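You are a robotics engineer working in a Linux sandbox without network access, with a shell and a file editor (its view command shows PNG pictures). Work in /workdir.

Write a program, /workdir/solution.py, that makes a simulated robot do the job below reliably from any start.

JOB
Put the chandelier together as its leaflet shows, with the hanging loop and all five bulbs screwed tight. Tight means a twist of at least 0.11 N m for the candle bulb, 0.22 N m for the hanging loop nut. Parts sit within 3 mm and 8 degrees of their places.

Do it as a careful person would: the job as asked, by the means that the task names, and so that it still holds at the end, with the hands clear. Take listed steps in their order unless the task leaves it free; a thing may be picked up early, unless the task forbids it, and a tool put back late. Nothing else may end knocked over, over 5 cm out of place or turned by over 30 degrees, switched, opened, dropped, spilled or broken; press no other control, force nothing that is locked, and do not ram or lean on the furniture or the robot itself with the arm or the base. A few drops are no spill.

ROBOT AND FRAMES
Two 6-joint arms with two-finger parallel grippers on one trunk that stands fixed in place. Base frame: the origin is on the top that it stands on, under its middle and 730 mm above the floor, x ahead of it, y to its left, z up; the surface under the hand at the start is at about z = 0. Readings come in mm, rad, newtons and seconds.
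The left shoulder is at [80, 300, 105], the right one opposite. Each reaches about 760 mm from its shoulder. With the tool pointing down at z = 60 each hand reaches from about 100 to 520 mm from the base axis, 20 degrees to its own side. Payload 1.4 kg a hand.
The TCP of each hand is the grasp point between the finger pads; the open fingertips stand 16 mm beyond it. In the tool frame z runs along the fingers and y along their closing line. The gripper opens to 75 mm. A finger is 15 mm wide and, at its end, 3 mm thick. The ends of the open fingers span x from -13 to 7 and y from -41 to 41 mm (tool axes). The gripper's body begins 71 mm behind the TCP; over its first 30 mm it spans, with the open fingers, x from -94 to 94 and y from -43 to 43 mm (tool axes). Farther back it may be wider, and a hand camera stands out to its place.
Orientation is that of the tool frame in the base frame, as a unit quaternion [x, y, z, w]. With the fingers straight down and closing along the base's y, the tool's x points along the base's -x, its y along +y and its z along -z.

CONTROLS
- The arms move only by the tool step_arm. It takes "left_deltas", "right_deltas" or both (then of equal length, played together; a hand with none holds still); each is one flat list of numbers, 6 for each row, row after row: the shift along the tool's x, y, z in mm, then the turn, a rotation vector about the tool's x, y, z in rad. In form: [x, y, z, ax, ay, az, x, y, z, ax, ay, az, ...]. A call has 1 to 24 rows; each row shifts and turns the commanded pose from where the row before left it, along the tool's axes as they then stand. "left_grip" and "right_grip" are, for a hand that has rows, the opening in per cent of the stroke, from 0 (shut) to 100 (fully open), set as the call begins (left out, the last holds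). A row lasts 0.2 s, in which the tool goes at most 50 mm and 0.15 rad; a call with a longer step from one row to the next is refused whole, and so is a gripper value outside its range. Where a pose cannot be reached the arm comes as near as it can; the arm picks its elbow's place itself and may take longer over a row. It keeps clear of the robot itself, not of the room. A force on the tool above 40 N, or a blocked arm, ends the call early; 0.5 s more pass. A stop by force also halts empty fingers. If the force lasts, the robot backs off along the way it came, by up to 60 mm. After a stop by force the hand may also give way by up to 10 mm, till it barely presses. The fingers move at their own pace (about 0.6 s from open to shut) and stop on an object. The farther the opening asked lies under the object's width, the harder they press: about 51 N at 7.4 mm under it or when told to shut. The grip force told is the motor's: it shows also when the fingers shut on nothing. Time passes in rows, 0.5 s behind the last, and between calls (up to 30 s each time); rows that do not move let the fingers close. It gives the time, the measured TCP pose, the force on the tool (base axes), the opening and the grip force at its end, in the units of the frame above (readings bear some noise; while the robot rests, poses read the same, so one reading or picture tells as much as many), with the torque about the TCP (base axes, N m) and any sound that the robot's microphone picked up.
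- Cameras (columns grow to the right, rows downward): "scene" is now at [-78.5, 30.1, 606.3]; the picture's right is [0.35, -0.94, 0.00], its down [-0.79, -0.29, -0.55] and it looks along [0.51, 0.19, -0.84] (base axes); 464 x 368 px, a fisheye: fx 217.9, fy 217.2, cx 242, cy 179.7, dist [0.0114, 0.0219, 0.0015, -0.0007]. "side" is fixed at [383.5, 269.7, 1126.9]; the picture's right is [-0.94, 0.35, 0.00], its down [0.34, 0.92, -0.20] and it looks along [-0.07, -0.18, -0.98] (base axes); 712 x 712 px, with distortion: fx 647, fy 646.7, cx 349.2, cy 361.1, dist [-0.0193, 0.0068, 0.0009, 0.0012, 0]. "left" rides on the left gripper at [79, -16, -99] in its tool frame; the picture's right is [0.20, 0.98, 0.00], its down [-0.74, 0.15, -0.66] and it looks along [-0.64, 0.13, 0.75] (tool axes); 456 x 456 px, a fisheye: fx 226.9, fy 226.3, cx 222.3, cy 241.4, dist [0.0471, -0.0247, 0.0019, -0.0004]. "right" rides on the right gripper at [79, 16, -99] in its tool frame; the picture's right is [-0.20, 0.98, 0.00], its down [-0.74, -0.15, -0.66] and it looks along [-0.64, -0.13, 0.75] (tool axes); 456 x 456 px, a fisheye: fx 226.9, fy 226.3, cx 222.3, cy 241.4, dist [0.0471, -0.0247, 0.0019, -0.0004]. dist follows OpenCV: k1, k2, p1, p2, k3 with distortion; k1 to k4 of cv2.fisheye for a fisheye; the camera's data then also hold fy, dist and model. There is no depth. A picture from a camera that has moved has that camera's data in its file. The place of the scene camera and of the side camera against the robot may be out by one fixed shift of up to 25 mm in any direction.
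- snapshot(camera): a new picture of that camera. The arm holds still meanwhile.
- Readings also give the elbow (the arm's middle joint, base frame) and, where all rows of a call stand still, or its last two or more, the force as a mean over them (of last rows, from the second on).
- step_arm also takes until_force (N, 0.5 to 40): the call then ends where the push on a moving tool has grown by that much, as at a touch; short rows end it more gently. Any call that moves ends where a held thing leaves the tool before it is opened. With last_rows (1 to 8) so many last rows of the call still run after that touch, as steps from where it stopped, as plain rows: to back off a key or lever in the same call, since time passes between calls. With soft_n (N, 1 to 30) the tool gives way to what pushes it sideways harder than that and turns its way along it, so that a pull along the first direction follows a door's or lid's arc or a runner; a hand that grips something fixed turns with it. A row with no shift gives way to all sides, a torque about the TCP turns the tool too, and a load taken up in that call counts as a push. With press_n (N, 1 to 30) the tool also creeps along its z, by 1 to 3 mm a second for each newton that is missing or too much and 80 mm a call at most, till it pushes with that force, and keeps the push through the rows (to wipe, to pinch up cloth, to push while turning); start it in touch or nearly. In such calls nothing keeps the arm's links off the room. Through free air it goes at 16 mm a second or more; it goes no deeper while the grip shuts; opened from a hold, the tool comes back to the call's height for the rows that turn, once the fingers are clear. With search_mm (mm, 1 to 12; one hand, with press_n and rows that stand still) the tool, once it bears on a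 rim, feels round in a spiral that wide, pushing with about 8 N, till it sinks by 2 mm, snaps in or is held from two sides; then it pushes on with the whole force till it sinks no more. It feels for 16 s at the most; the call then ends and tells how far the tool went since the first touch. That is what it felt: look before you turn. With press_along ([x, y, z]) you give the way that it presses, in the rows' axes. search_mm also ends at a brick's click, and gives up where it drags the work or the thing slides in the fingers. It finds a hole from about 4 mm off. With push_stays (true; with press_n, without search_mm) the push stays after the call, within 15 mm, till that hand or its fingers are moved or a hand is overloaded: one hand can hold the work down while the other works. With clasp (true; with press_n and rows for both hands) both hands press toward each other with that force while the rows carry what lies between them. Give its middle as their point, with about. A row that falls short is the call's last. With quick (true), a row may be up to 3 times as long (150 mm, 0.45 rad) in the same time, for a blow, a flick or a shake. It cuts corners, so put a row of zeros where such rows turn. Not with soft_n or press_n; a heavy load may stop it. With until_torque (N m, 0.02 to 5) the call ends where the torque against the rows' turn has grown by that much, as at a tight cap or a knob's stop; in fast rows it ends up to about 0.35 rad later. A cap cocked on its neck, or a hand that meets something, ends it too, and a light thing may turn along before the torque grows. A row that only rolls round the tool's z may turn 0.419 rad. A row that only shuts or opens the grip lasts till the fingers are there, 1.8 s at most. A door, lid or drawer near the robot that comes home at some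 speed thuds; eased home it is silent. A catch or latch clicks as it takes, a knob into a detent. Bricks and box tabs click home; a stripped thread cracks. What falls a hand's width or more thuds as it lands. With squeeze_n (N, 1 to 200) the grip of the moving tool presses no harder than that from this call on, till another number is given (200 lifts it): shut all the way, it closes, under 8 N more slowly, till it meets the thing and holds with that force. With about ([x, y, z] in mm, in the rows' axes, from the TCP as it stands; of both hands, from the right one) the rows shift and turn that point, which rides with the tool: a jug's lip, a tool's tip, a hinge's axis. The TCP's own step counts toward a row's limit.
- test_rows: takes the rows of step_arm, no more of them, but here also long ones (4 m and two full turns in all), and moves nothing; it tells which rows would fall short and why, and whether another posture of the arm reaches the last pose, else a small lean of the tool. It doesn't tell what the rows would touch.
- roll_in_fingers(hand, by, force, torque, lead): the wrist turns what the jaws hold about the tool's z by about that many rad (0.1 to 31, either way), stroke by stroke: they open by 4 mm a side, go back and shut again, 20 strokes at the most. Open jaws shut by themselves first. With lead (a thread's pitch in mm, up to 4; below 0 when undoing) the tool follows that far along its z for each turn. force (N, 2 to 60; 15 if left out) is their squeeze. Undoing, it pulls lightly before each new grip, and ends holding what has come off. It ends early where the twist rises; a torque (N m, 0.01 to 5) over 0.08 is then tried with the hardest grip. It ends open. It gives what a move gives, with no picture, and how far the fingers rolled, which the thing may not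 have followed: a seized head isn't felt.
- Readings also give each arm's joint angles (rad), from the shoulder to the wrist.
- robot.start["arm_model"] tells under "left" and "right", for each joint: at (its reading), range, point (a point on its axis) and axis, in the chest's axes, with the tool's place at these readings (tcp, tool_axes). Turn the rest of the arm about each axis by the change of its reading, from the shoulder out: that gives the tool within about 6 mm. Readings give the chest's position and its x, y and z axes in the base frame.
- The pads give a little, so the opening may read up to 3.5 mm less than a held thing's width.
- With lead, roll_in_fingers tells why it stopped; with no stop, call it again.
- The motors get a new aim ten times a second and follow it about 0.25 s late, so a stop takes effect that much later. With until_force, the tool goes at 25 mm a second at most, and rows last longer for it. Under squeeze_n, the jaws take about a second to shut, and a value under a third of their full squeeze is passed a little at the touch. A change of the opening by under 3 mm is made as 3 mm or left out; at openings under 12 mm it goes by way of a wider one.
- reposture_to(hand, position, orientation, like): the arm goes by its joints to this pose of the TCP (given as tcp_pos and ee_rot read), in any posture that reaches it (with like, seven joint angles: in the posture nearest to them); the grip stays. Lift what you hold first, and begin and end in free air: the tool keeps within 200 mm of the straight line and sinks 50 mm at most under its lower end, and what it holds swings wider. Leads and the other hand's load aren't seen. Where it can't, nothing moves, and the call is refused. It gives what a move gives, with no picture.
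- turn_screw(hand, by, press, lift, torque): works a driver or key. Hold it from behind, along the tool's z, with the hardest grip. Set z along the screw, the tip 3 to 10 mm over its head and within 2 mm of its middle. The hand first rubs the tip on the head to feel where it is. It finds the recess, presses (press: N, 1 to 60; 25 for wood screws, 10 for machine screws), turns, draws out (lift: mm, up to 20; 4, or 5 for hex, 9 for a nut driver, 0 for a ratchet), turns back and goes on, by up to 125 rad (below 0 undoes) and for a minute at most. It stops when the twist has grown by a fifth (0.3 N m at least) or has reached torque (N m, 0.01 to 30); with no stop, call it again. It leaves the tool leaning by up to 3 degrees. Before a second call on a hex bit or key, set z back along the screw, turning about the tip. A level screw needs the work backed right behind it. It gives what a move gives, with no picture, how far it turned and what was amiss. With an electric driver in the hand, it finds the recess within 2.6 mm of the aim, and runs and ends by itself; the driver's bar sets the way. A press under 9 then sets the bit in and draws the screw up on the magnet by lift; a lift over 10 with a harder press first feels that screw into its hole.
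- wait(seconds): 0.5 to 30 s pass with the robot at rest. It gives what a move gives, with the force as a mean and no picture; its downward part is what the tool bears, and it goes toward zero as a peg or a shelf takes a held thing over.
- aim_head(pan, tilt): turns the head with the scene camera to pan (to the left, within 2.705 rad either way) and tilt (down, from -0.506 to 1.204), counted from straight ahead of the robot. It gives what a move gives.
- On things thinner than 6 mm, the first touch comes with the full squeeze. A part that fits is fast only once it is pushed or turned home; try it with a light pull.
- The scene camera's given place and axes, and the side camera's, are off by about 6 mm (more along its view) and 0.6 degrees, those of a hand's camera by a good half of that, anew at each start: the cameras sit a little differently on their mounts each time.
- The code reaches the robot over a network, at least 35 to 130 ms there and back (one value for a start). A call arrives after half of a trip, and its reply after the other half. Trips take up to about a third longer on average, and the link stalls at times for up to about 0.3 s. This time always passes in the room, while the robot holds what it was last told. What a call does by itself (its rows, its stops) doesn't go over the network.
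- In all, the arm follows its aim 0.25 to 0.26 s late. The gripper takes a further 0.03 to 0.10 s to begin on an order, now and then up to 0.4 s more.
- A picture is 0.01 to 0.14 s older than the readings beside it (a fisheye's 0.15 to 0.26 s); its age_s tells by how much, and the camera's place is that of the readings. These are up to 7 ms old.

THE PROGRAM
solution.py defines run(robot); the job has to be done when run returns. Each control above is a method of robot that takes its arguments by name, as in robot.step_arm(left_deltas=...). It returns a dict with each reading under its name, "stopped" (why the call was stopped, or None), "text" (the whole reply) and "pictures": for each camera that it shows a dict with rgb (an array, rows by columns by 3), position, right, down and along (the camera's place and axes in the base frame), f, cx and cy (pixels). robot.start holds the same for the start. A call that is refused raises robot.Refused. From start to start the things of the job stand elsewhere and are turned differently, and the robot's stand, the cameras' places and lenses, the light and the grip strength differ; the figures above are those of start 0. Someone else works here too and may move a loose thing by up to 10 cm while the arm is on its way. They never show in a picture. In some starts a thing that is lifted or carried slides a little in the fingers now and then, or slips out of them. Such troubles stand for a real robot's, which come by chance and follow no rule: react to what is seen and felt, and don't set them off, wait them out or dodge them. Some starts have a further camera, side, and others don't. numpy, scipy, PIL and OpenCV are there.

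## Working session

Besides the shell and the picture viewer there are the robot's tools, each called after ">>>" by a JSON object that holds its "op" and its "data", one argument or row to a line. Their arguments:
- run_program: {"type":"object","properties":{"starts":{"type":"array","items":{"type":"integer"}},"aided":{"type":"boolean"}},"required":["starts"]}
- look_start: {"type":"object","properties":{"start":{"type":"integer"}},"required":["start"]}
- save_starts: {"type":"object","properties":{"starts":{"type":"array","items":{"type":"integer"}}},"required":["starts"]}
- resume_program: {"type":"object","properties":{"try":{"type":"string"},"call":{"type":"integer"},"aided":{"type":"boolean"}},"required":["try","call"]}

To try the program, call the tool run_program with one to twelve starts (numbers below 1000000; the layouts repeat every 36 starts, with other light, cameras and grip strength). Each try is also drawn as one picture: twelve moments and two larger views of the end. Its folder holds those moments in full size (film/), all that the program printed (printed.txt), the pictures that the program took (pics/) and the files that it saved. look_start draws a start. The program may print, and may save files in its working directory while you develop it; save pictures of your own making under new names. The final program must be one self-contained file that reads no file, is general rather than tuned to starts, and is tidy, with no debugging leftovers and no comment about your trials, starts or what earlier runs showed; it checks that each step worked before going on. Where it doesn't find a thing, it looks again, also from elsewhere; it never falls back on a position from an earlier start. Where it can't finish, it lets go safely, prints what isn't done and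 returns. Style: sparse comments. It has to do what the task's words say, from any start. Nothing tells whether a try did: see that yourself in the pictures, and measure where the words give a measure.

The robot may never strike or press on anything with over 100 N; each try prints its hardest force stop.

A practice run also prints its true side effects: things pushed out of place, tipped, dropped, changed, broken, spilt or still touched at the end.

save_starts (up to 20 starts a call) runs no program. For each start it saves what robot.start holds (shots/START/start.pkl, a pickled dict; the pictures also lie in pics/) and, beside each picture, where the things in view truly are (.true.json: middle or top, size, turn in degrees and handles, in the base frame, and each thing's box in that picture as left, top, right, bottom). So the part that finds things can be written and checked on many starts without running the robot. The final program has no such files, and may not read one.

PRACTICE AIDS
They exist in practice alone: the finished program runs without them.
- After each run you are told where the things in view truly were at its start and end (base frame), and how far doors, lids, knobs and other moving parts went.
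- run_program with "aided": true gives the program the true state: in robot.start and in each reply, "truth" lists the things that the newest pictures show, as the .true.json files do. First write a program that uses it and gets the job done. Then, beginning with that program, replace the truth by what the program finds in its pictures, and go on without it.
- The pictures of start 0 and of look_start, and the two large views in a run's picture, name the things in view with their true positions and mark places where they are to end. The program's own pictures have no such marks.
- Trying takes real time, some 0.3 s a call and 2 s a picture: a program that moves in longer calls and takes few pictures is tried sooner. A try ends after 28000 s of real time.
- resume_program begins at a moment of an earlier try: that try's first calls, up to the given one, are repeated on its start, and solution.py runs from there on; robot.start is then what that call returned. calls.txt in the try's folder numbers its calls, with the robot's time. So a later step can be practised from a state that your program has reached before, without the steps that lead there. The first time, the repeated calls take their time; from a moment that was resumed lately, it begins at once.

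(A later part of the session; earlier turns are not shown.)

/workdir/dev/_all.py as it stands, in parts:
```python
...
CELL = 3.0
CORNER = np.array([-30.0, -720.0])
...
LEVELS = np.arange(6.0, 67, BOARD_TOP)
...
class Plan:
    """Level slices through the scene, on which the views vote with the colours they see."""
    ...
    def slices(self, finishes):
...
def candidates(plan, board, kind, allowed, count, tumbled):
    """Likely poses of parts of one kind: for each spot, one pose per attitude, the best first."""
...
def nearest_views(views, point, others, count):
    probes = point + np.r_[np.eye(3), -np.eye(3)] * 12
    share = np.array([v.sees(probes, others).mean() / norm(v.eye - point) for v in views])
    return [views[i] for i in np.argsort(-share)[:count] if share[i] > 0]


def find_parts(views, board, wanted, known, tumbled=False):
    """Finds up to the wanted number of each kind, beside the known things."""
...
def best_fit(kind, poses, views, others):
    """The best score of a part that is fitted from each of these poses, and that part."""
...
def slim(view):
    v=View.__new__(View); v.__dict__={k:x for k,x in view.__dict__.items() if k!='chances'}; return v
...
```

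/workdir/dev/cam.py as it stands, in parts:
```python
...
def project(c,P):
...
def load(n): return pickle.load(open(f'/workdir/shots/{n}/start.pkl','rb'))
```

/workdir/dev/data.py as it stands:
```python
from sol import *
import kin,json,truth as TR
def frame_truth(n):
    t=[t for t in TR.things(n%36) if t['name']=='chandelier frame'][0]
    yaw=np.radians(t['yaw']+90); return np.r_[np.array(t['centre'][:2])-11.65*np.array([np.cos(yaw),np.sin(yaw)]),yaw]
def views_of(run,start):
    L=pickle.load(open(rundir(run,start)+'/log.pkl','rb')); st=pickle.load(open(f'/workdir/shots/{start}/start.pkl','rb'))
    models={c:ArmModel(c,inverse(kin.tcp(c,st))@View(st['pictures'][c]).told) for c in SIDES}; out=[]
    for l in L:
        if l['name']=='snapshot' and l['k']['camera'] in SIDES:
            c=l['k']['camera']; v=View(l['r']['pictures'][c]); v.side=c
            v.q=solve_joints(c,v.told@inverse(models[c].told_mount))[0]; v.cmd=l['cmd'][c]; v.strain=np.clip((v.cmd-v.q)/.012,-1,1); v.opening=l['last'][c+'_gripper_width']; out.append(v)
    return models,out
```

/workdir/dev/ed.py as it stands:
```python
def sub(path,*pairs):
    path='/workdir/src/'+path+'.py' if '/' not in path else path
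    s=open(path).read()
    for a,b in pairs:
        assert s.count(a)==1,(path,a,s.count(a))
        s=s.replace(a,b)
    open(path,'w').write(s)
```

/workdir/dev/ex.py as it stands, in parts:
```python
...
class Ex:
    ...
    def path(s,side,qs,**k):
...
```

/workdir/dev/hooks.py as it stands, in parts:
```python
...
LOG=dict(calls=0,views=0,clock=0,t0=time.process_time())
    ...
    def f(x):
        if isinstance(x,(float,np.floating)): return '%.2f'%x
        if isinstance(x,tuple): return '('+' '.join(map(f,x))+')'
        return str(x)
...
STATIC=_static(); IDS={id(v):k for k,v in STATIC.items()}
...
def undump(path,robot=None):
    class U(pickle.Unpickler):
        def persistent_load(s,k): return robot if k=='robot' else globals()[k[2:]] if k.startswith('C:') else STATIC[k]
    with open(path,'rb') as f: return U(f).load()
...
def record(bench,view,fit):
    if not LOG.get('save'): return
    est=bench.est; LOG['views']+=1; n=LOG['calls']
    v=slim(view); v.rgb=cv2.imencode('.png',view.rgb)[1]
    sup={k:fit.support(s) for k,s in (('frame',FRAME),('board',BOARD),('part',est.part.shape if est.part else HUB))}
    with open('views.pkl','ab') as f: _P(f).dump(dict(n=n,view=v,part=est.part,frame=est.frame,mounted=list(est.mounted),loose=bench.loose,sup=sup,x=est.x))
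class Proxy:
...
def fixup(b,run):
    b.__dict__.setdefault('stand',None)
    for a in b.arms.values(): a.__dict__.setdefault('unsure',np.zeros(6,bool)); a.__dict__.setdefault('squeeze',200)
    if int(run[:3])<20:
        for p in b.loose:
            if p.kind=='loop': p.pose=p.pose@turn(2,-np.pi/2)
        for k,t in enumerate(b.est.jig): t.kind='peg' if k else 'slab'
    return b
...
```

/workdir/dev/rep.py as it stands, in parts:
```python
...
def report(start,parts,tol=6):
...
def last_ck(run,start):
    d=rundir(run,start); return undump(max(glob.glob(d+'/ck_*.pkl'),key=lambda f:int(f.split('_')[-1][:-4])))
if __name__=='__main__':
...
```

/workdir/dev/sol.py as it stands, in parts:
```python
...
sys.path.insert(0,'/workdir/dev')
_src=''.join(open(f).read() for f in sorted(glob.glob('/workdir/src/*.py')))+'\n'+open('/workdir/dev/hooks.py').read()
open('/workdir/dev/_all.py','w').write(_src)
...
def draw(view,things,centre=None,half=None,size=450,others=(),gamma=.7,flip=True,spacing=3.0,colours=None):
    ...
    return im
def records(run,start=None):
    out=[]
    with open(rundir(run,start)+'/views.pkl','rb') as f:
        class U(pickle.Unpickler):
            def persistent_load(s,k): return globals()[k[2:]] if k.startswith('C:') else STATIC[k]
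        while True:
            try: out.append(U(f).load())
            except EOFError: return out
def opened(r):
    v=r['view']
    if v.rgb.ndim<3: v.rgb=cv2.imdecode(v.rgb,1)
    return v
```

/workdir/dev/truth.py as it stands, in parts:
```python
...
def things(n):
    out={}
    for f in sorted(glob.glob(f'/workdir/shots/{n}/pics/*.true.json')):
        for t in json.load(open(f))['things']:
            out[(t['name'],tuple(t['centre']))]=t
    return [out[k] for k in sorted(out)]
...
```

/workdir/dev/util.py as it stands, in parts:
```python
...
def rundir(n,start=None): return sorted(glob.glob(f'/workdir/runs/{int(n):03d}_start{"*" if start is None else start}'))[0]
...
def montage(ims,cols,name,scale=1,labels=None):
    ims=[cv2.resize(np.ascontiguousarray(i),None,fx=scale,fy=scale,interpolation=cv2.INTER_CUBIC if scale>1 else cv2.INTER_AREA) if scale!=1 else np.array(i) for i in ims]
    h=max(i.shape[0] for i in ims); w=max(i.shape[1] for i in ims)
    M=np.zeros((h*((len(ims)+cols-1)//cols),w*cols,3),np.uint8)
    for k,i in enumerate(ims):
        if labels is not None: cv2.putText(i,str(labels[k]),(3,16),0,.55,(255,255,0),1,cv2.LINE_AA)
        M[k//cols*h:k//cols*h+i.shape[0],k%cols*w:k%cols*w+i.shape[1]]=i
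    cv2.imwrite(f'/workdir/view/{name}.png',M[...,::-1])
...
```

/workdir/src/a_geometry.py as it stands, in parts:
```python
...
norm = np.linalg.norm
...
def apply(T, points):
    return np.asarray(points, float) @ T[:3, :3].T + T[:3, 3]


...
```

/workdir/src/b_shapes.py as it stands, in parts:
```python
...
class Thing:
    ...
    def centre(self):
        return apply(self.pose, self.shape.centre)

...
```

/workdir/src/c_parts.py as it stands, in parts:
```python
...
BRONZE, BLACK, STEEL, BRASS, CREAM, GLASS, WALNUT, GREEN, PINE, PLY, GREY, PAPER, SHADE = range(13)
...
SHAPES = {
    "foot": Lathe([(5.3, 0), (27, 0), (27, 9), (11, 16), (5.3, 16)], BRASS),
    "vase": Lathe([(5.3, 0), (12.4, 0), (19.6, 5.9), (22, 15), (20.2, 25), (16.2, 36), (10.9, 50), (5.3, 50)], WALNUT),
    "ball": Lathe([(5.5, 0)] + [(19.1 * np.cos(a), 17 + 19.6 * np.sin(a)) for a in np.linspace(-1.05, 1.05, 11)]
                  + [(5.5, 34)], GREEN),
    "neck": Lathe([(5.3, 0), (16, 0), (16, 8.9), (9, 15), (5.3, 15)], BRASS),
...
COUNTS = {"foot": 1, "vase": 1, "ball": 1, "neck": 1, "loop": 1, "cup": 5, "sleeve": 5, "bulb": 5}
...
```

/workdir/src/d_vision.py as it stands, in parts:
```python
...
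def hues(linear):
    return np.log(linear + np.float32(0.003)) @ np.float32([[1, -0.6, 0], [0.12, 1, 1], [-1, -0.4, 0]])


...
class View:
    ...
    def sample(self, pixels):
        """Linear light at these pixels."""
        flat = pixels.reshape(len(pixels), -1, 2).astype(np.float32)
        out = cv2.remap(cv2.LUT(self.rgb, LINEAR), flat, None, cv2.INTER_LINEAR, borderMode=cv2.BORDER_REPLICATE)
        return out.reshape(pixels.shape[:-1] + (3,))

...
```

```bash
cd /workdir; cat dev/util.py dev/truth.py; sed -n 1,60p runs/022_start29/log.txt | cut -c1-190
```

```text
import sys; sys.path.insert(0,'/workdir/dev')
from kin import *; from cam import *
np.set_printoptions(precision=3,suppress=True,linewidth=170)
import glob
def rundir(n,start=None): return sorted(glob.glob(f'/workdir/runs/{int(n):03d}_start{"*" if start is None else start}'))[0]
def log(n): return pickle.load(open(rundir(n)+'/log.pkl','rb'))
def montage(ims,cols,name,scale=1,labels=None):
    ims=[cv2.resize(np.ascontiguousarray(i),None,fx=scale,fy=scale,interpolation=cv2.INTER_CUBIC if scale>1 else cv2.INTER_AREA) if scale!=1 else np.array(i) for i in ims]
    h=max(i.shape[0] for i in ims); w=max(i.shape[1] for i in ims)
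    M=np.zeros((h*((len(ims)+cols-1)//cols),w*cols,3),np.uint8)
    for k,i in enumerate(ims):
        if labels is not None: cv2.putText(i,str(labels[k]),(3,16),0,.55,(255,255,0),1,cv2.LINE_AA)
        M[k//cols*h:k//cols*h+i.shape[0],k%cols*w:k%cols*w+i.shape[1]]=i
    cv2.imwrite(f'/workdir/view/{name}.png',M[...,::-1])
def rays(c,uv):
    uv=np.asarray(uv,float); a=(uv[...,0]-c['cx'])/c['f']; b=(uv[...,1]-c['cy'])/c['fy']
    td=np.hypot(a,b)+1e-12; t=td.copy(); k=c['dist']
    for _ in range(6):
        t2=t*t; t=t-(t*(1+t2*(k[0]+t2*(k[1]+t2*(k[2]+t2*k[3]))))-td)/(1+t2*(3*k[0]+t2*(5*k[1]+t2*(7*k[2]+9*t2*k[3]))))
    return np.stack([a/td*np.sin(t),b/td*np.sin(t),np.cos(t)],-1)
def campose(c):
    U,_,V=np.linalg.svd(np.stack([c['right'],c['down'],c['along']],1)); return pose(U@V,c['position'])
def withpose(c,T): return dict(c,position=T[:3,3],right=T[:3,0],down=T[:3,1],along=T[:3,2])
def shots(n):
    out=[]
    for l in log(n):
        if l['name']=='snapshot':
            k=l['k']['camera']; out.append(dict(l['r']['pictures'][k],cam=k,last=l['last'],cmd=l['cmd'],n=l['n']))
    return out
def look(c,p,half=50,n=300,up=(0,0,1)):
    "pinhole view centred on p, spanning +-half mm at p"
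    p=np.asarray(p,float); z=p-c['position']; z=z/np.linalg.norm(z); x=np.cross(z,up); x/=np.linalg.norm(x); y=np.cross(z,x)
    g=np.linspace(-half,half,n); uv=project(c,p+g[None,:,None]*x+g[:,None,None]*y).astype(np.float32)
    return cv2.remap(np.ascontiguousarray(c['rgb']),uv[...,0],uv[...,1],cv2.INTER_CUBIC)
def bright(im,g=.6): return (255*(im/255.)**g).astype(np.uint8)
def tri(cs,uvs):
    A=np.zeros((3,3)); b=np.zeros(3)
    for c,uv in zip(cs,uvs):
        d=campose(c)[:3,:3]@rays(c,uv); M=np.eye(3)-np.outer(d,d); A+=M; b+=M@c['position']
    return np.linalg.solve(A,b)
def plane(c,o,u,v,hu,hv,res=.2,grid=10):
    a=np.arange(hu[0],hu[1],res); b=np.arange(hv[1],hv[0],-res)
    uv=project(c,np.asarray(o,float)+a[None,:,None]*np.asarray(u)+b[:,None,None]*np.asarray(v)).astype(np.float32)
    im=bright(cv2.remap(np.ascontiguousarray(c['rgb']),uv[...,0],uv[...,1],cv2.INTER_CUBIC),.65)
    if grid:
        for x in np.arange(np.ceil(hu[0]/grid)*grid,hu[1],grid):
            for y in np.arange(np.ceil(hv[0]/grid)*grid,hv[1],grid):
                cv2.circle(im,(int(round((x-hu[0])/res)),int(round((hv[1]-y)/res))),2 if x==0 or y==0 else 1,(255,0,0) if x==0 or y==0 else (0,80,255),-1)
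    return im
def sideview(c,o,hu,hv,res=.2,grid=10):
    d=np.array(o,float)-c['position']; u=np.cross(d,[0,0,1]); return plane(c,o,u/np.linalg.norm(u),[0,0,1],hu,hv,res,grid)
import json,glob,pickle,sys
def things(n):
    out={}
    for f in sorted(glob.glob(f'/workdir/shots/{n}/pics/*.true.json')):
        for t in json.load(open(f))['things']:
            out[(t['name'],tuple(t['centre']))]=t
    return [out[k] for k in sorted(out)]
if __name__=='__main__':
    for n in map(int,sys.argv[1:]):
        s=pickle.load(open(f'/workdir/shots/{n}/start.pkl','rb'))
        print('==',n,list(s['pictures']),s['head pan, tilt'], s['pictures']['scene']['position'], s['pictures']['scene']['rgb'].shape, s['pictures']['left']['rgb'].shape, s['left_tcp_pos'])
        for t in things(n):
            print('  ',t['name'],t['centre'],t['size'],'yaw',t['yaw'],'tilt',t['tilt'],t['foot_top_z'],{k:v for k,v in t.items() if k not in('name','centre','size','yaw','tilt','foot_top_z','box')})
[54 94s] found {}
[54 94s] checkpoint SEAT 0 foot cpu 22
[58 118s] inspect foot 0.69 [-1.96 -0.13 -0.33  0.01  0.07 -0.26] 14.94
[58 118s] PICK foot right 2.02 direct 0 [ 566.45 -412.61   13.48] 60.00
[60 130s] take 14 [ 0.53 -0.06  0.7  -0.01 -0.   -0.  ]
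[62 132s] take 0 [ 0.11 -0.23 -0.1  -0.    0.    0.  ]
[64 134s] grasp error [ 1.84 -0.12  0.54 -0.01 -0.01 -0.  ]
[66 135s] retry part (0.15 81) (0.41 76)
[66 135s] grasp error [ 1.44  0.29  3.08 -0.   -0.01 -0.  ]
[68 136s] retry part (0.16 77) (0.30 81)
[68 136s] grasp error [-0.29 -1.19  0.27  0.03 -0.   -0.  ]
[69 138s] width 52.20 54
[71 141s] in hand [ 1.67  0.65 -0.09  0.01 -0.03 -0.02]
[71 141s] put on 0.08 release 0.00
[73 149s] watch 170.00
[75 149s] retry part (0.18 102) (0.45 92)
[75 149s] enter [ -4.88   0.39 -17.2 ] [-40.16  50.75] [380.12  29.1    0.97]
[77 151s] retry part (0.07 63) (0.22 71)
[78 151s] retry part (0.18 80) (0.30 64)
[78 151s] TROUBLE the foot has slipped
[79 154s] TROUBLE it is held the wrong way
[79 154s] TROUBLE it is held the wrong way
[79 154s] FAILED 0 foot
[83 160s] TEXT heard: thud
[84 164s] checkpoint SEAT 5 cup cpu 35
[84 164s] PICK cup left 0.30 direct 0 [485.95 320.3   27.  ] 45.00
[86 168s] take 14 [ 0.64 -0.    0.01 -0.    0.   -0.  ]
[88 170s] take 0 [-0.11 -0.06  0.07  0.   -0.    0.  ]
[90 171s] grasp error [ 2.44 -1.76  2.01 -0.   -0.01 -0.  ]
[92 172s] grasp error [0.08 0.69 0.84 0.   0.   0.01]
[93 174s] width 51.40 52
[95 176s] in hand [-0.58  0.31  0.92  0.    0.    0.01]
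[95 176s] put on 0.00 release 0.00
[97 185s] watch 230.00
[99 185s] enter [  4.33   0.74 -18.4 ] [-28.39  -4.63] [380.03  29.17   0.98]
[102 187s] enter [ 1.79  2.41 -5.53] [ 1.65 -1.34] [380.14  29.17   0.98]
[105 189s] enter [-0.31 -0.56 -4.32] [ 5.68 -2.6 ] [380.17  29.19   0.98]
[108 190s] enter [-0.89 -0.43 -4.37] [0.44 5.68] [380.2   29.2    0.98]
[111 192s] enter [-0.83 -0.48 -4.34] [-0.48  6.71] [380.23  29.22   0.98]
[114 193s] enter [ 0.59  0.64 -4.24] [10.01 -3.58] [380.25  29.22   0.98]
[117 195s] enter [ 0.1   0.13 -3.97] [3.9  3.64] [380.26  29.25   0.98]
[120 198s] enter [-0.39 -0.33  6.6 ] [-2.26 14.93] [380.33  28.93   0.98]
[123 200s] lower 15.00 [-0.32  0.37  0.09  3.02 -1.51  0.  ] [np.True_, np.True_] [380.42  29.42   0.98]
[126 203s] lower 0.00 [-0.85  0.21 -0.39 -3.6  -0.42  0.  ] [np.True_, np.True_] [380.26  29.06   0.98]
[130 208s] seated [-0.34 -0.09 -0.47 -0.01 -0.    0.  ] [np.True_, np.True_]
[130 208s] checkpoint SEAT 6 cup cpu 43
[130 208s] PICK cup left 0.30 direct 0 [401.01 317.32  27.  ] 22.50
[132 213s] take 14 [ 0.02  0.04 -0.19 -0.    0.   -0.  ]
[134 215s] take 0 [-0.03 -0.1  -0.03 -0.    0.   -0.  ]
[136 216s] grasp error [ 1.1  -0.39  0.23  0.01  0.    0.  ]
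[137 219s] width 51.30 52
[139 221s] in hand [ 0.96 -0.7   0.54  0.01  0.01  0.  ]
[139 221s] put on 0.00 release 0.00
[141 228s] watch 300.00
[143 228s] enter [  2.41  -0.08 -22.39] [-2.07 -7.71] [380.44  29.39   0.98]
[146 230s] enter [-0.19 -0.6  -7.58] [-3.9   4.85] [380.45  29.44   0.98]
[149 231s] enter [ 0.07 -1.1  -2.81] [-7.81 -0.45] [380.46  29.44   0.98]
[152 233s] enter [-0.23 -0.05 -2.94] [ 1.12 -1.91] [380.48  29.45   0.98]
[155 234s] enter [-0.39  0.43  5.48] [-4.79  4.65] [380.45  29.38   0.98]
[158 237s] lower 15.00 [-0.93  0.62  0.34 -2.61  7.65  0.  ] [np.True_, np.True_] [380.51  29.41   0.98]
```

```bash
cd /workdir; show(){ awk -v a=$2 -v b=$3 '{n=substr($1,2)+0; if(n>=a&&n<=b)print}' runs/022_start$1/log.txt | grep -v "grasp error" | cut -c1-150; echo; }; show 26 235 300; show 26 1245 1330; show 28 1455 1480;  show 29 495 520; show 29 720 740
```

```text
[237 397s] inspect loop 0.55 [ 0.34  0.74 -0.24  0.    0.02 -0.  ] 106.19
[237 397s] PICK loop right 11.73 relay 0 [ 470.21 -376.18   22.7 ] -90.00
[239 416s] take 14 [-0.63  0.37  0.5  -0.   -0.    0.01]
[241 418s] take 0 [ 0.04 -0.08 -0.02  0.01 -0.   -0.  ]
[244 422s] width 34.80 37.20
[246 424s] in hand [-0.    0.29 -1.46 -0.   -0.    0.05]
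[246 424s] put on 1.17 release 0.00
[249 429s] STOPPED step_arm stopped in row 1 (right hand): the held thing left the tool; the commanded pose is now the measured one
[249 429s] TROUBLE stopped in row 1 (right hand): the held thing left the tool; the commanded pose is now the measured one
[256 440s] find on 0.02 [-1.28  5.42 11.66  0.   -0.04  1.65]
[295 512s] inspect loop 0.40 [-0.16  0.17  0.76 -0.01  0.03 -0.  ] 103.28
[295 512s] PICK loop right 2.90 direct 0 [ 233.36 -471.17   23.09] 67.50
[297 525s] take 14 [-0.34  0.4   0.52  0.01  0.    0.02]
[299 527s] take 0 [-0.15 -0.1  -0.28  0.   -0.01 -0.  ]

[1245 1864s] checkpoint SEAT 17 bulb cpu 321
[1245 1864s] PICK bulb right 3.39 relay 0 [ 527.83 -570.71   17.5 ] -37.50
[1248 1879s] take 14 [-1.54  0.47  0.81  0.    0.01 -0.01]
[1250 1881s] take 0 [ 0.18  0.09  0.15 -0.   -0.    0.  ]
[1257 1887s] width 33.50 35.00
[1259 1890s] in hand [ 3.28 -0.28 -1.56 -0.04  0.04 -0.01]
[1259 1890s] put on 0.16 release 0.00
[1261 1894s] enter [ -0.86  -0.85 -18.82] [-6.73 -6.88] [ 377.17 -108.83   -0.04]
[1263 1896s] enter [ 0.39 -0.6  -4.18] [-4.6  -8.88] [ 377.15 -108.92   -0.04]
[1265 1897s] enter [ 0.61 -1.09  4.72] [-25.11   3.06] [ 376.92 -109.03   -0.04]
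[1267 1899s] lower 0.00 [  0.27  -1.24  -6.39 -17.57   8.48   0.  ] [np.True_] [ 377.01 -109.26   -0.04]
[1270 1902s] retry part (0.13 55) (0.15 53)
[1270 1902s] TROUBLE the bulb has rolled away
[1277 1916s] find on 0.15 [-3.43 -1.7  -3.17 -0.08  0.1   0.  ]
[1315 1978s] PICK bulb right 3.58 relay 0 [ 435.68 -296.46   28.28] -82.50
[1317 1996s] take 14 [-0.03 -0.24  0.63 -0.01 -0.02 -0.01]
[1319 1999s] take 0 [-0.08 -0.08  0.17  0.    0.   -0.  ]
[1324 2004s] width 33.10 35.00
[1326 2006s] in hand [-1.49 -0.17 -1.53 -0.   -0.   -0.03]
[1326 2006s] put on 0.02 release 0.00

[1455 2293s] stroke True 19/19 height 1.02 dragged 0.01 True [ 0.04 -0.12] [374.92  92.51   0.36] 0.11 32.80
[1457 2297s] stroke True 18/18 height 0.94 dragged 0.06 True [ 0.05 -0.06] [374.78  92.55   0.36] 0.09 32.80
[1457 2297s] regrip right [135.  60.  95.]
[1461 2306s] width 33.40
[1463 2310s] stroke True 18/19 height 0.92 dragged 0.19 True [-0.01  0.07] [374.6   93.36   0.36] 0.14 33.40
[1465 2314s] stroke True 18/19 height 0.80 dragged 0.01 True [-0.14  0.09] [374.77  92.7    0.36] 0.25 33.40
[1467 2317s] stroke True 17/19 height 0.76 dragged 0.10 True [-0.04  0.09] [374.65  92.22   0.36] 0.72 33.40
[1469 2321s] checkpoint SEAT 19 bulb cpu 315
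[1469 2321s] PICK bulb right 3.30 relay 0 [ 521.64 -279.64   27.79] -30.00
[1471 2338s] take 14 [-0.65  0.35  0.67  0.   -0.    0.  ]
[1473 2340s] take 0 [ 0.23  0.23  0.12  0.   -0.    0.  ]
[1476 2344s] width 33.80 35.00
[1478 2346s] retry part (0.20 70) (0.10 97)
[1478 2346s] TROUBLE the bulb has slipped
[1478 2346s] put on 0.13 release 0.00
[1480 2351s] enter [  0.47  -1.46 -18.92] [-10.22  -0.29] [374.65  92.15   0.36]

[495 603s] seated [-0.37  0.23 -0.89  0.    0.   -0.  ] [np.True_, np.True_]
[495 603s] checkpoint SEAT 15 bulb cpu 125
[495 603s] PICK bulb right 1.62 direct 0 [ 258.03 -162.27   29.1 ] 60.00
[497 608s] retry part (0.05 94) (0.06 93)
[497 608s] TROUBLE the bulb isn't where it was
[505 623s] find on 0.26 [-3.56 -0.88 -1.8   0.08  0.1   0.  ]
[505 623s] regrip right [80. 50. 25.]
[507 626s] retry part (0.09 85) (0.10 85)
[509 628s] retry part (0.11 91) (0.17 97)
[511 630s] retry part (0.13 94) (0.13 94)
[513 631s] retry part (0.11 95) (0.13 95)
[514 634s] width 0.00
[514 634s] TROUBLE the bulb has come off

[720 1010s] enter [-2.11 -0.77 -4.83] [-6.99  4.48] [380.95  29.18   0.97]
[723 1011s] enter [ 0.24  0.83 -0.66] [ 11.56 -17.47] [380.97  29.15   0.97]
[726 1012s] enter [-0.05  0.15  2.92] [ 1.52 -2.29] [381.17  29.26   0.97]
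[729 1020s] stroke False 55/60 height 7.47 dragged 1.92 True [ 0.08 -0.1 ] [382.99  32.21   0.94] 0.05 33.80
[729 1020s] regrip left [125.  50. 340.]
[732 1023s] TEXT left hand out of reach, approached as far as the arm can: row 5 (row 5: joint 4, 5 at its end (1 is at the shoulder); short by 7.0 mm
[732 1023s] TROUBLE the arm fell short
[737 1034s] find on 0.48 [-0.21  0.04  8.2  -0.02 -0.01 -0.  ]
[737 1034s] regrip left [125.  50. 340.]
```

```bash
cd /workdir; show(){ awk -v a=$2 -v b=$3 '{n=substr($1,2)+0; if(n>=a&&n<=b)print}' runs/022_start$1/log.txt | grep -v "grasp error" | cut -c1-150; echo; }; show 30 95 215; show 30 1300 1345; show 32 490 502; show 32 1035 1130;  show 32 1480 1510
```

```text
[99 181s] inspect vase 1.08 [-0.13  0.33  0.41  0.01 -0.01 -0.71] 0.44
[99 181s] PICK vase right 1.19 direct 0 [ 425.29 -378.89   37.46] 45.00
[101 197s] take 14 [ 0.02 -0.19 -0.29  0.    0.01 -0.  ]
[103 199s] take 0 [-0.23  0.27  0.22 -0.   -0.    0.  ]
[108 204s] width 40.00 43.80
[109 207s] STOPPED step_arm stopped in row 8 (right hand): the held thing left the tool; the commanded pose is now the measured one
[109 207s] TROUBLE stopped in row 8 (right hand): the held thing left the tool; the commanded pose is now the measured one
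[116 219s] find on 0.01 [12.97 -2.71  9.3  -0.03 -0.28 -0.  ]
[158 302s] inspect vase 0.14 [-59.49   2.04  15.75   0.04   1.02  -0.82] 56.55
[158 302s] TROUBLE the vase isn't where it was
[163 328s] find on 0.01 [  4.13  -4.69 102.92  -0.14  -0.1    0.  ]
[210 418s] inspect vase 1.06 [ 0.05  0.29  0.08 -0.    0.01  1.52] 0.42
[210 418s] PICK vase right 0.74 direct 0 [ 367.61 -391.27   37.49] 52.50
[212 437s] take 14 [-0.12 -0.01 -0.45  0.01  0.   -0.  ]
[214 439s] take 0 [-0.12 -0.08  0.08 -0.    0.   -0.  ]

[1300 2043s] take 14 [-1.69  1.89 -2.23  0.03  0.03 -0.  ]
[1302 2046s] take 0 [-0.16  0.37  0.02  0.01  0.01 -0.  ]
[1307 2052s] width 33.60 35.00
[1309 2054s] in hand [-0.57 -0.03 -0.9  -0.01  0.01  0.02]
[1309 2054s] put on 0.08 release 7.60
[1312 2065s] watch 300.00
[1314 2065s] enter [ -1.52   0.48 -18.83] [-7.15 28.49] [379.45 -12.48  -0.05]
[1316 2066s] retry part (0.28 36) (0.48 37)
[1317 2066s] retry part (0.25 122) (0.28 122)
[1317 2066s] enter [-0.95 -1.57 -7.48] [-44.96  58.33] [379.39 -12.45  -0.05]
[1320 2069s] retry part (0.28 120) (0.31 119)
[1320 2069s] enter [ 0.08  0.12 -2.36] [-4.9   5.78] [379.38 -12.42  -0.05]
[1323 2071s] enter [1.95 0.13 3.81] [-6.92 -4.39] [379.23 -12.39  -0.05]
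[1326 2079s] stroke True 101/101 height 6.19 dragged 0.22 True [-0.13 -0.14] [379.23 -11.25  -0.05] 0.09 33.60
[1326 2079s] regrip left [135.  50.  40.]
[1329 2086s] retry part (0.14 116) (0.17 114)
[1331 2087s] retry part (0.16 116) (0.15 116)
[1332 2090s] width 33.00
[1334 2095s] retry part (0.25 101) (0.26 101)
[1334 2095s] stroke True 133/133 height 5.20 dragged 0.44 True [0.14 0.03] [377.98 -11.62  -0.06] 0.07 33.00
[1334 2095s] regrip left [135.  50.  40.]
[1337 2102s] retry part (0.08 121) (0.13 124)
[1338 2106s] width 0.30
[1338 2106s] TROUBLE the bulb has come off
[1345 2119s] find on 0.11 [-3.23  0.33 -3.7   0.02  0.13  0.  ]

[490 790s] take 0 [-0.06  0.23 -0.11  0.   -0.   -0.  ]
[500 801s] width 0.00 52
[500 801s] TROUBLE the grip missed

[1038 1441s] take 14 [-0.8   1.57 -1.34  0.02  0.01  0.  ]
[1040 1442s] take 0 [ 0.01 -0.02 -0.1   0.    0.    0.  ]
[1044 1445s] retry part (0.29 107) (0.42 105)
[1049 1450s] width 33.40 34.00
[1051 1452s] in hand [-2.   -0.51  1.05  0.02 -0.05  0.  ]
[1051 1452s] TROUBLE it is held the wrong way
[1051 1452s] put on 0.00 release 0.00
[1053 1454s] enter [ -1.4   -2.4  -19.82] [-14.36  -8.8 ] [383.21  -0.82   0.02]
[1055 1456s] enter [ -1.39   1.17 -10.3 ] [11.06  0.32] [383.21  -0.81   0.02]
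[1057 1458s] enter [-0.56  1.01 -3.83] [14.95 -1.6 ] [383.19  -0.8    0.02]
[1059 1459s] enter [0.88 0.18 7.43] [-1.61  2.43] [383.1   -0.72   0.02]
[1061 1460s] lower 0.00 [ 0.02  1.02  0.36  4.15  6.16 -0.  ] [np.True_] [383.32  -1.01   0.02]
[1064 1464s] put down [-0.45 -0.13  0.36  0.   -0.    1.41]
[1066 1471s] find on 0.00 [0. 0. 0. 0. 0. 0.]
[1114 1550s] PICK bulb left 2.40 direct 0 [ 415.59 -256.27   60.  ] 60.00
[1117 1565s] take 14 [-0.08  0.6  -0.12  0.02  0.01 -0.  ]
[1119 1567s] take 0 [ 0.12  0.09  0.03 -0.   -0.   -0.  ]
[1124 1572s] width 33.30 34.00
[1126 1574s] in hand [ 1.75 -0.5   2.07  0.    0.01  0.01]
[1126 1574s] TROUBLE it is held the wrong way
[1126 1574s] put on 0.00 release 0.00
[1128 1576s] enter [  2.48  -2.08 -15.45] [-17.62  -7.73] [383.41  -0.91   0.02]
[1130 1578s] enter [ -0.7    2.96 -10.32] [10.62  8.77] [383.41  -0.9    0.02]

[1481 2164s] width 32.80
[1483 2168s] stroke True 15/19 height 0.60 dragged 0.34 True [-0.01  0.11] [385.09  -1.64   0.03] 0.99 33.30
[1485 2171s] checkpoint SEAT 17 bulb cpu 321
[1485 2171s] PICK bulb right 3.89 relay 0 [ 392.35 -168.82   29.47] 120.00
[1487 2183s] take 14 [ 0.11 -0.07 -0.41  0.01 -0.01  0.  ]
[1489 2184s] take 0 [ 0.09 -0.02 -0.16 -0.    0.   -0.  ]
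[1494 2190s] width 34.10 35.00
[1496 2192s] in hand [ 1.57 -0.25  0.49  0.    0.01  0.01]
[1496 2192s] put on 0.04 release 0.00
[1496 2192s] TROUBLE no free way
[1496 2192s] put on 0.00 release 0.00
[1502 2202s] retry part (0.08 128) (0.38 130)
[1502 2202s] put down [ 3.7  -5.18 -1.79  0.02 -0.04 -0.13]
[1509 2215s] find on 0.11 [-4.11  2.56 -4.03  0.06  0.13  0.  ]
```

```bash
cd /workdir; python3 - <<'E'
import sys; sys.path.insert(0,'dev')
from ed import sub
sub('/workdir/dev/hooks.py',("with open('views.pkl','ab') as f","with open('views%03d.pkl'%(LOG['views']//80),'ab') as f"))
sub('/workdir/dev/sol.py',("""def records(run,start=None):
    out=[]
    with open(rundir(run,start)+'/views.pkl','rb') as f:
        class U(pickle.Unpickler):
            def persistent_load(s,k): return globals()[k[2:]] if k.startswith('C:') else STATIC[k]
        while True:
            try: out.append(U(f).load())
            except EOFError: return out
""","""def records(run,start=None,first=0,last=1e9):
    out=[]
    class U(pickle.Unpickler):
        def persistent_load(s,k): return globals()[k[2:]] if k.startswith('C:') else STATIC[k]
    for name in sorted(glob.glob(rundir(run,start)+'/views*.pkl')):
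        with open(name,'rb') as f:
            while True:
                try: r=U(f).load()
                except EOFError: break
                if r['n']>last: return out
                if r['n']>=first: out.append(r)
    return out
"""))
E
cat > dev/t55.py <<'E'
from rep import *
run,s=map(int,sys.argv[1:3]); d=rundir(run,s)
cks=sorted(int(f.split('_')[-1][:-4]) for f in glob.glob(d+'/ck_*.pkl')); b=fixup(undump(d+'/ck_%d.pkl'%cks[0]),'%03d'%run)
V={}
for r in records(run,s,0,cks[0]):
    v=opened(r); V[v.rgb[::16,::16].tobytes()]=v
views=list(V.values()); print(len(views))
known=[b.frame,*b.furniture]
t=time.time(); parts=find_parts(views,b.board,COUNTS,known); print(time.time()-t); report(s,parts)
plan=Plan(views,LEVELS,known)
al=cv2.blur(plan.slices([PLY, PINE])[0], (25, 25))
ims=[]
for a in (al,sum(plan.weights)/4,plan.slices([CREAM])[1],plan.slices([BRONZE])[1]):
    im=np.dstack([(np.clip(a,0,1)*255).astype(np.uint8)]*3)
    for p in parts:
        i,j=(p.centre[:2]-CORNER)/CELL; cv2.circle(im,(int(j),int(i)),10,(0,255,0),1)
    for t in TR.things(s%36):
        i,j=(np.array(t['centre'][:2])-CORNER)/CELL; cv2.circle(im,(int(j),int(i)),13,(255,0,0),1)
    ims.append(im[::-1,::-1])
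montage(ims,2,'a',1.6)
E
python3 dev/t55.py 19 9
```

```text
24
13.777542114257812
   off foot [3.9 4.8 0.4] [211.0, -70.0, 20.0] 0 0
   off neck [11.   6.8 -0.6] [307.0, -343.0, 14.0] 28 28
   off cup [-6.8  9.7  0. ] [400.0, 380.0, 27.0] 0 0
   off cup [-8.9  9.7  0. ] [400.0, 465.0, 27.0] 0 0
   off cup [-4.7 11.9  0. ] [485.0, 295.0, 27.0] 0 0
   off cup [-6.8 11.9  0. ] [485.0, 380.0, 27.0] 0 0
   off cup [-9.  11.9  0. ] [485.0, 465.0, 27.0] 0 0
   off bulb [ 3.1 14.6  1.6] [618.0, -78.0, 16.0] 80 78
   off sleeve [-11.4   3.9  -0. ] [171.0, 531.0, 12.0] 90 90
   off sleeve [-8.5  5.1  1.2] [232.0, 405.0, 40.0] 0 0
   off sleeve [-4.5  7.   0.3] [298.0, 267.0, 40.0] 0 0
   off sleeve [-254.5 -143.    12.3] [548.0, 417.0, 28.0] 0 0
   off ball [12.  11.8  0.7] [496.0, -358.0, 17.0] 1 0
   off vase [ 5.5 10.2  0.5] [413.0, -111.0, 37.0] 0 0
  counts {'sleeve': 4}
```

View /workdir/view/a.png

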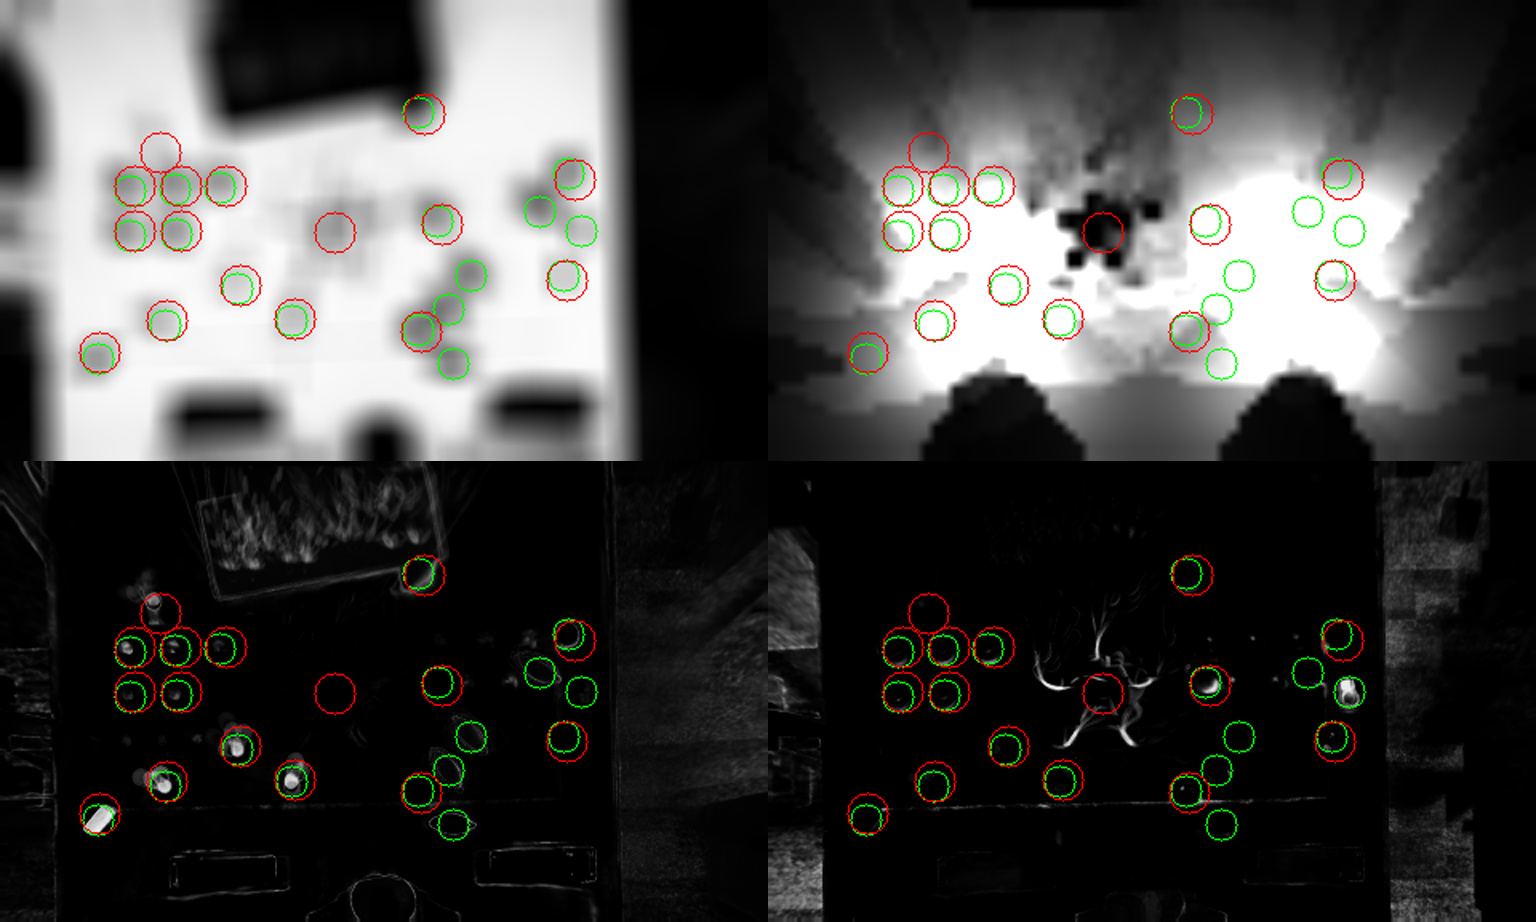

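```bash
cd /workdir; cat > dev/sv.py <<'E'
from rep import *
def load_survey(run,s,which=0):
    d=rundir(run,s)
    cks=sorted(int(f.split('_')[-1][:-4]) for f in glob.glob(d+'/ck_*.pkl')); b=fixup(undump(d+'/ck_%d.pkl'%cks[which]),'%03d'%run)
    V={}
    for r in records(run,s,cks[which-1] if which else 0,cks[which]):
        v=opened(r); V[v.rgb[::16,::16].tobytes()]=v
    return b,list(V.values())
E
cat > dev/t56.py <<'E'
from sv import *
run,s=map(int,sys.argv[1:3]); kind=sys.argv[3]; P=np.array(list(map(float,sys.argv[4:7])))
b,views=load_survey(run,s)
known=[b.frame,*b.furniture]+[p for p in b.loose if norm(p.centre-P)>30]
plan=Plan(views,LEVELS,known)
allowed = cv2.blur(plan.slices([PLY, PINE])[0], (25, 25)) > 0.25
for spot in candidates(plan,b.board,kind,allowed,8,False):
    c=apply(spot[0][1],SHAPES[kind].centre); near=nearest_views(views,c,known,4)
    sc,part=best_fit(kind,[T for v,T in spot],near,known)
    print([round(v,2) for v,T in spot],c,spot[0][1][2,2].round(2),'%.2f'%sc,part.centre,part.axis)
near=nearest_views(views,P,known,8)
montage([draw(v,[],P,90,size=300) for v in near],4,'a',labels=['%s %.0f'%(v.side,norm(v.eye-P)) for v in near])
E
python3 dev/t56.py 19 9 sleeve 540 429 28
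```

```text
[0.45, 0.25] [159.   537.    12.14] -0.0 0.58 [159.53 534.91  11.71] [-0.77  0.63  0.01]
[0.43, 0.17] [234. 171.  40.] 1.0 0.59 [232.74 172.21  40.14] [-0. -0.  1.]
[0.29, 0.14] [222. 408.  40.] 1.0 0.59 [223.54 410.07  41.23] [-0.  0.  1.]
[0.22, 0.14] [291. 276.  40.] 1.0 0.57 [293.53 274.01  40.38] [-0.01 -0.    1.  ]
[0.15, 0.08] [564. 432.  28.] 1.0 0.12 [559.14 433.65  26.34] [ 0.11 -0.04  0.99]
```

View /workdir/view/a.png

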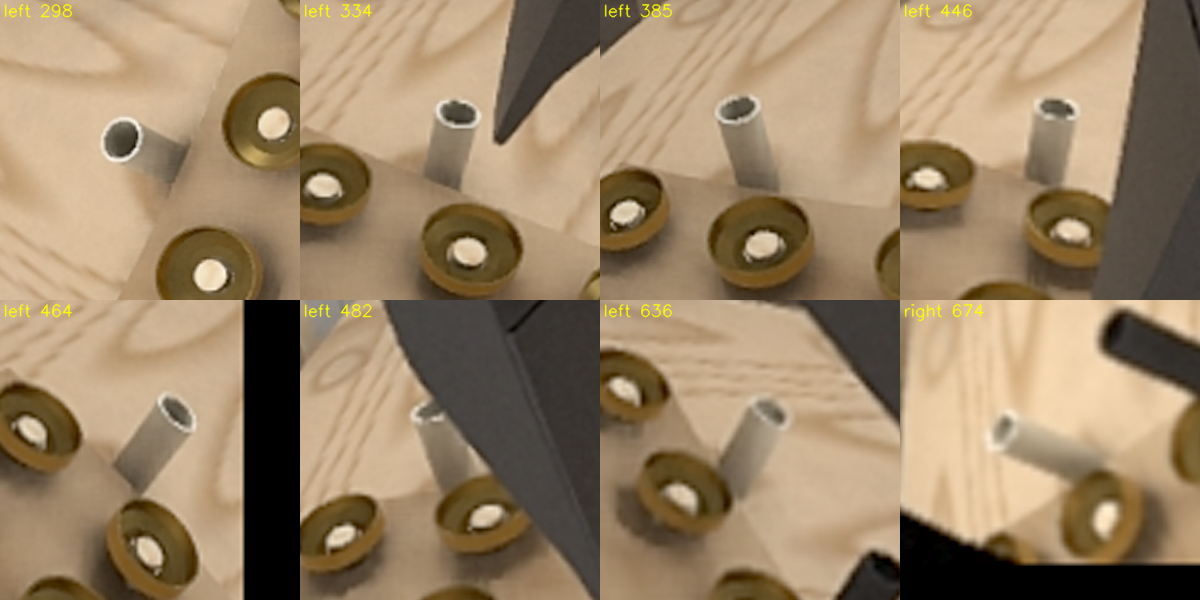

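```bash
cd /workdir; cat > dev/t57.py <<'E'
from sv import *
run,s=map(int,sys.argv[1:3]); kind=sys.argv[3]; P=np.array(list(map(float,sys.argv[4:7])))
b,views=load_survey(run,s)
known=[b.frame,*b.furniture]+[p for p in b.loose if norm(p.centre-P)>30]
near=nearest_views(views,P,known,4)
PAL=np.array([(120,60,0),(0,0,0),(0,150,255),(255,220,0),(255,0,255),(0,255,255),(200,40,0),(0,200,0),(240,220,170),(170,150,110),(100,100,100),(255,255,255)])
ims=[draw(v,[],P,70,size=300) for v in near]
for v in near:
    w=slim(v); w.rgb=np.clip(np.einsum('fij,fc->ijc',v.chances/255,PAL),0,255).astype(np.uint8); ims.append(draw(w,[],P,70,size=300,gamma=1))
    for z in (-20,-10,0,10,20):
        print((hues(v.sample(v.project((P+[-12,0,z])[None])))-v.wood)[0],end=' ')
    print()
montage(ims,4,'a')
E
python3 dev/t57.py 19 9 sleeve 540 429 28
```

```text
[-0.12  0.01 -0.35] [-0.44  0.02 -1.15] [-0.38  0.02 -0.49] [-0.32  0.04 -0.17] [-0.38  0.06  0.11] 
[-0.12 -0.01 -0.08] [-0.36  0.   -1.06] [-0.28  0.01 -0.57] [-0.31  0.02 -0.16] [-0.37  0.03 -0.05] 
[-0.1  -0.01 -0.52] [-0.34  0.05 -1.09] [-0.25  0.06 -0.67] [-0.27  0.03 -0.42] [-0.33  0.02 -0.16] 
[-0.12 -0.01  0.15] [-0.33  0.02 -1.01] [-0.28  0.03 -0.6 ] [-0.33  0.04 -0.06] [-0.35  0.04  0.24] 
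```

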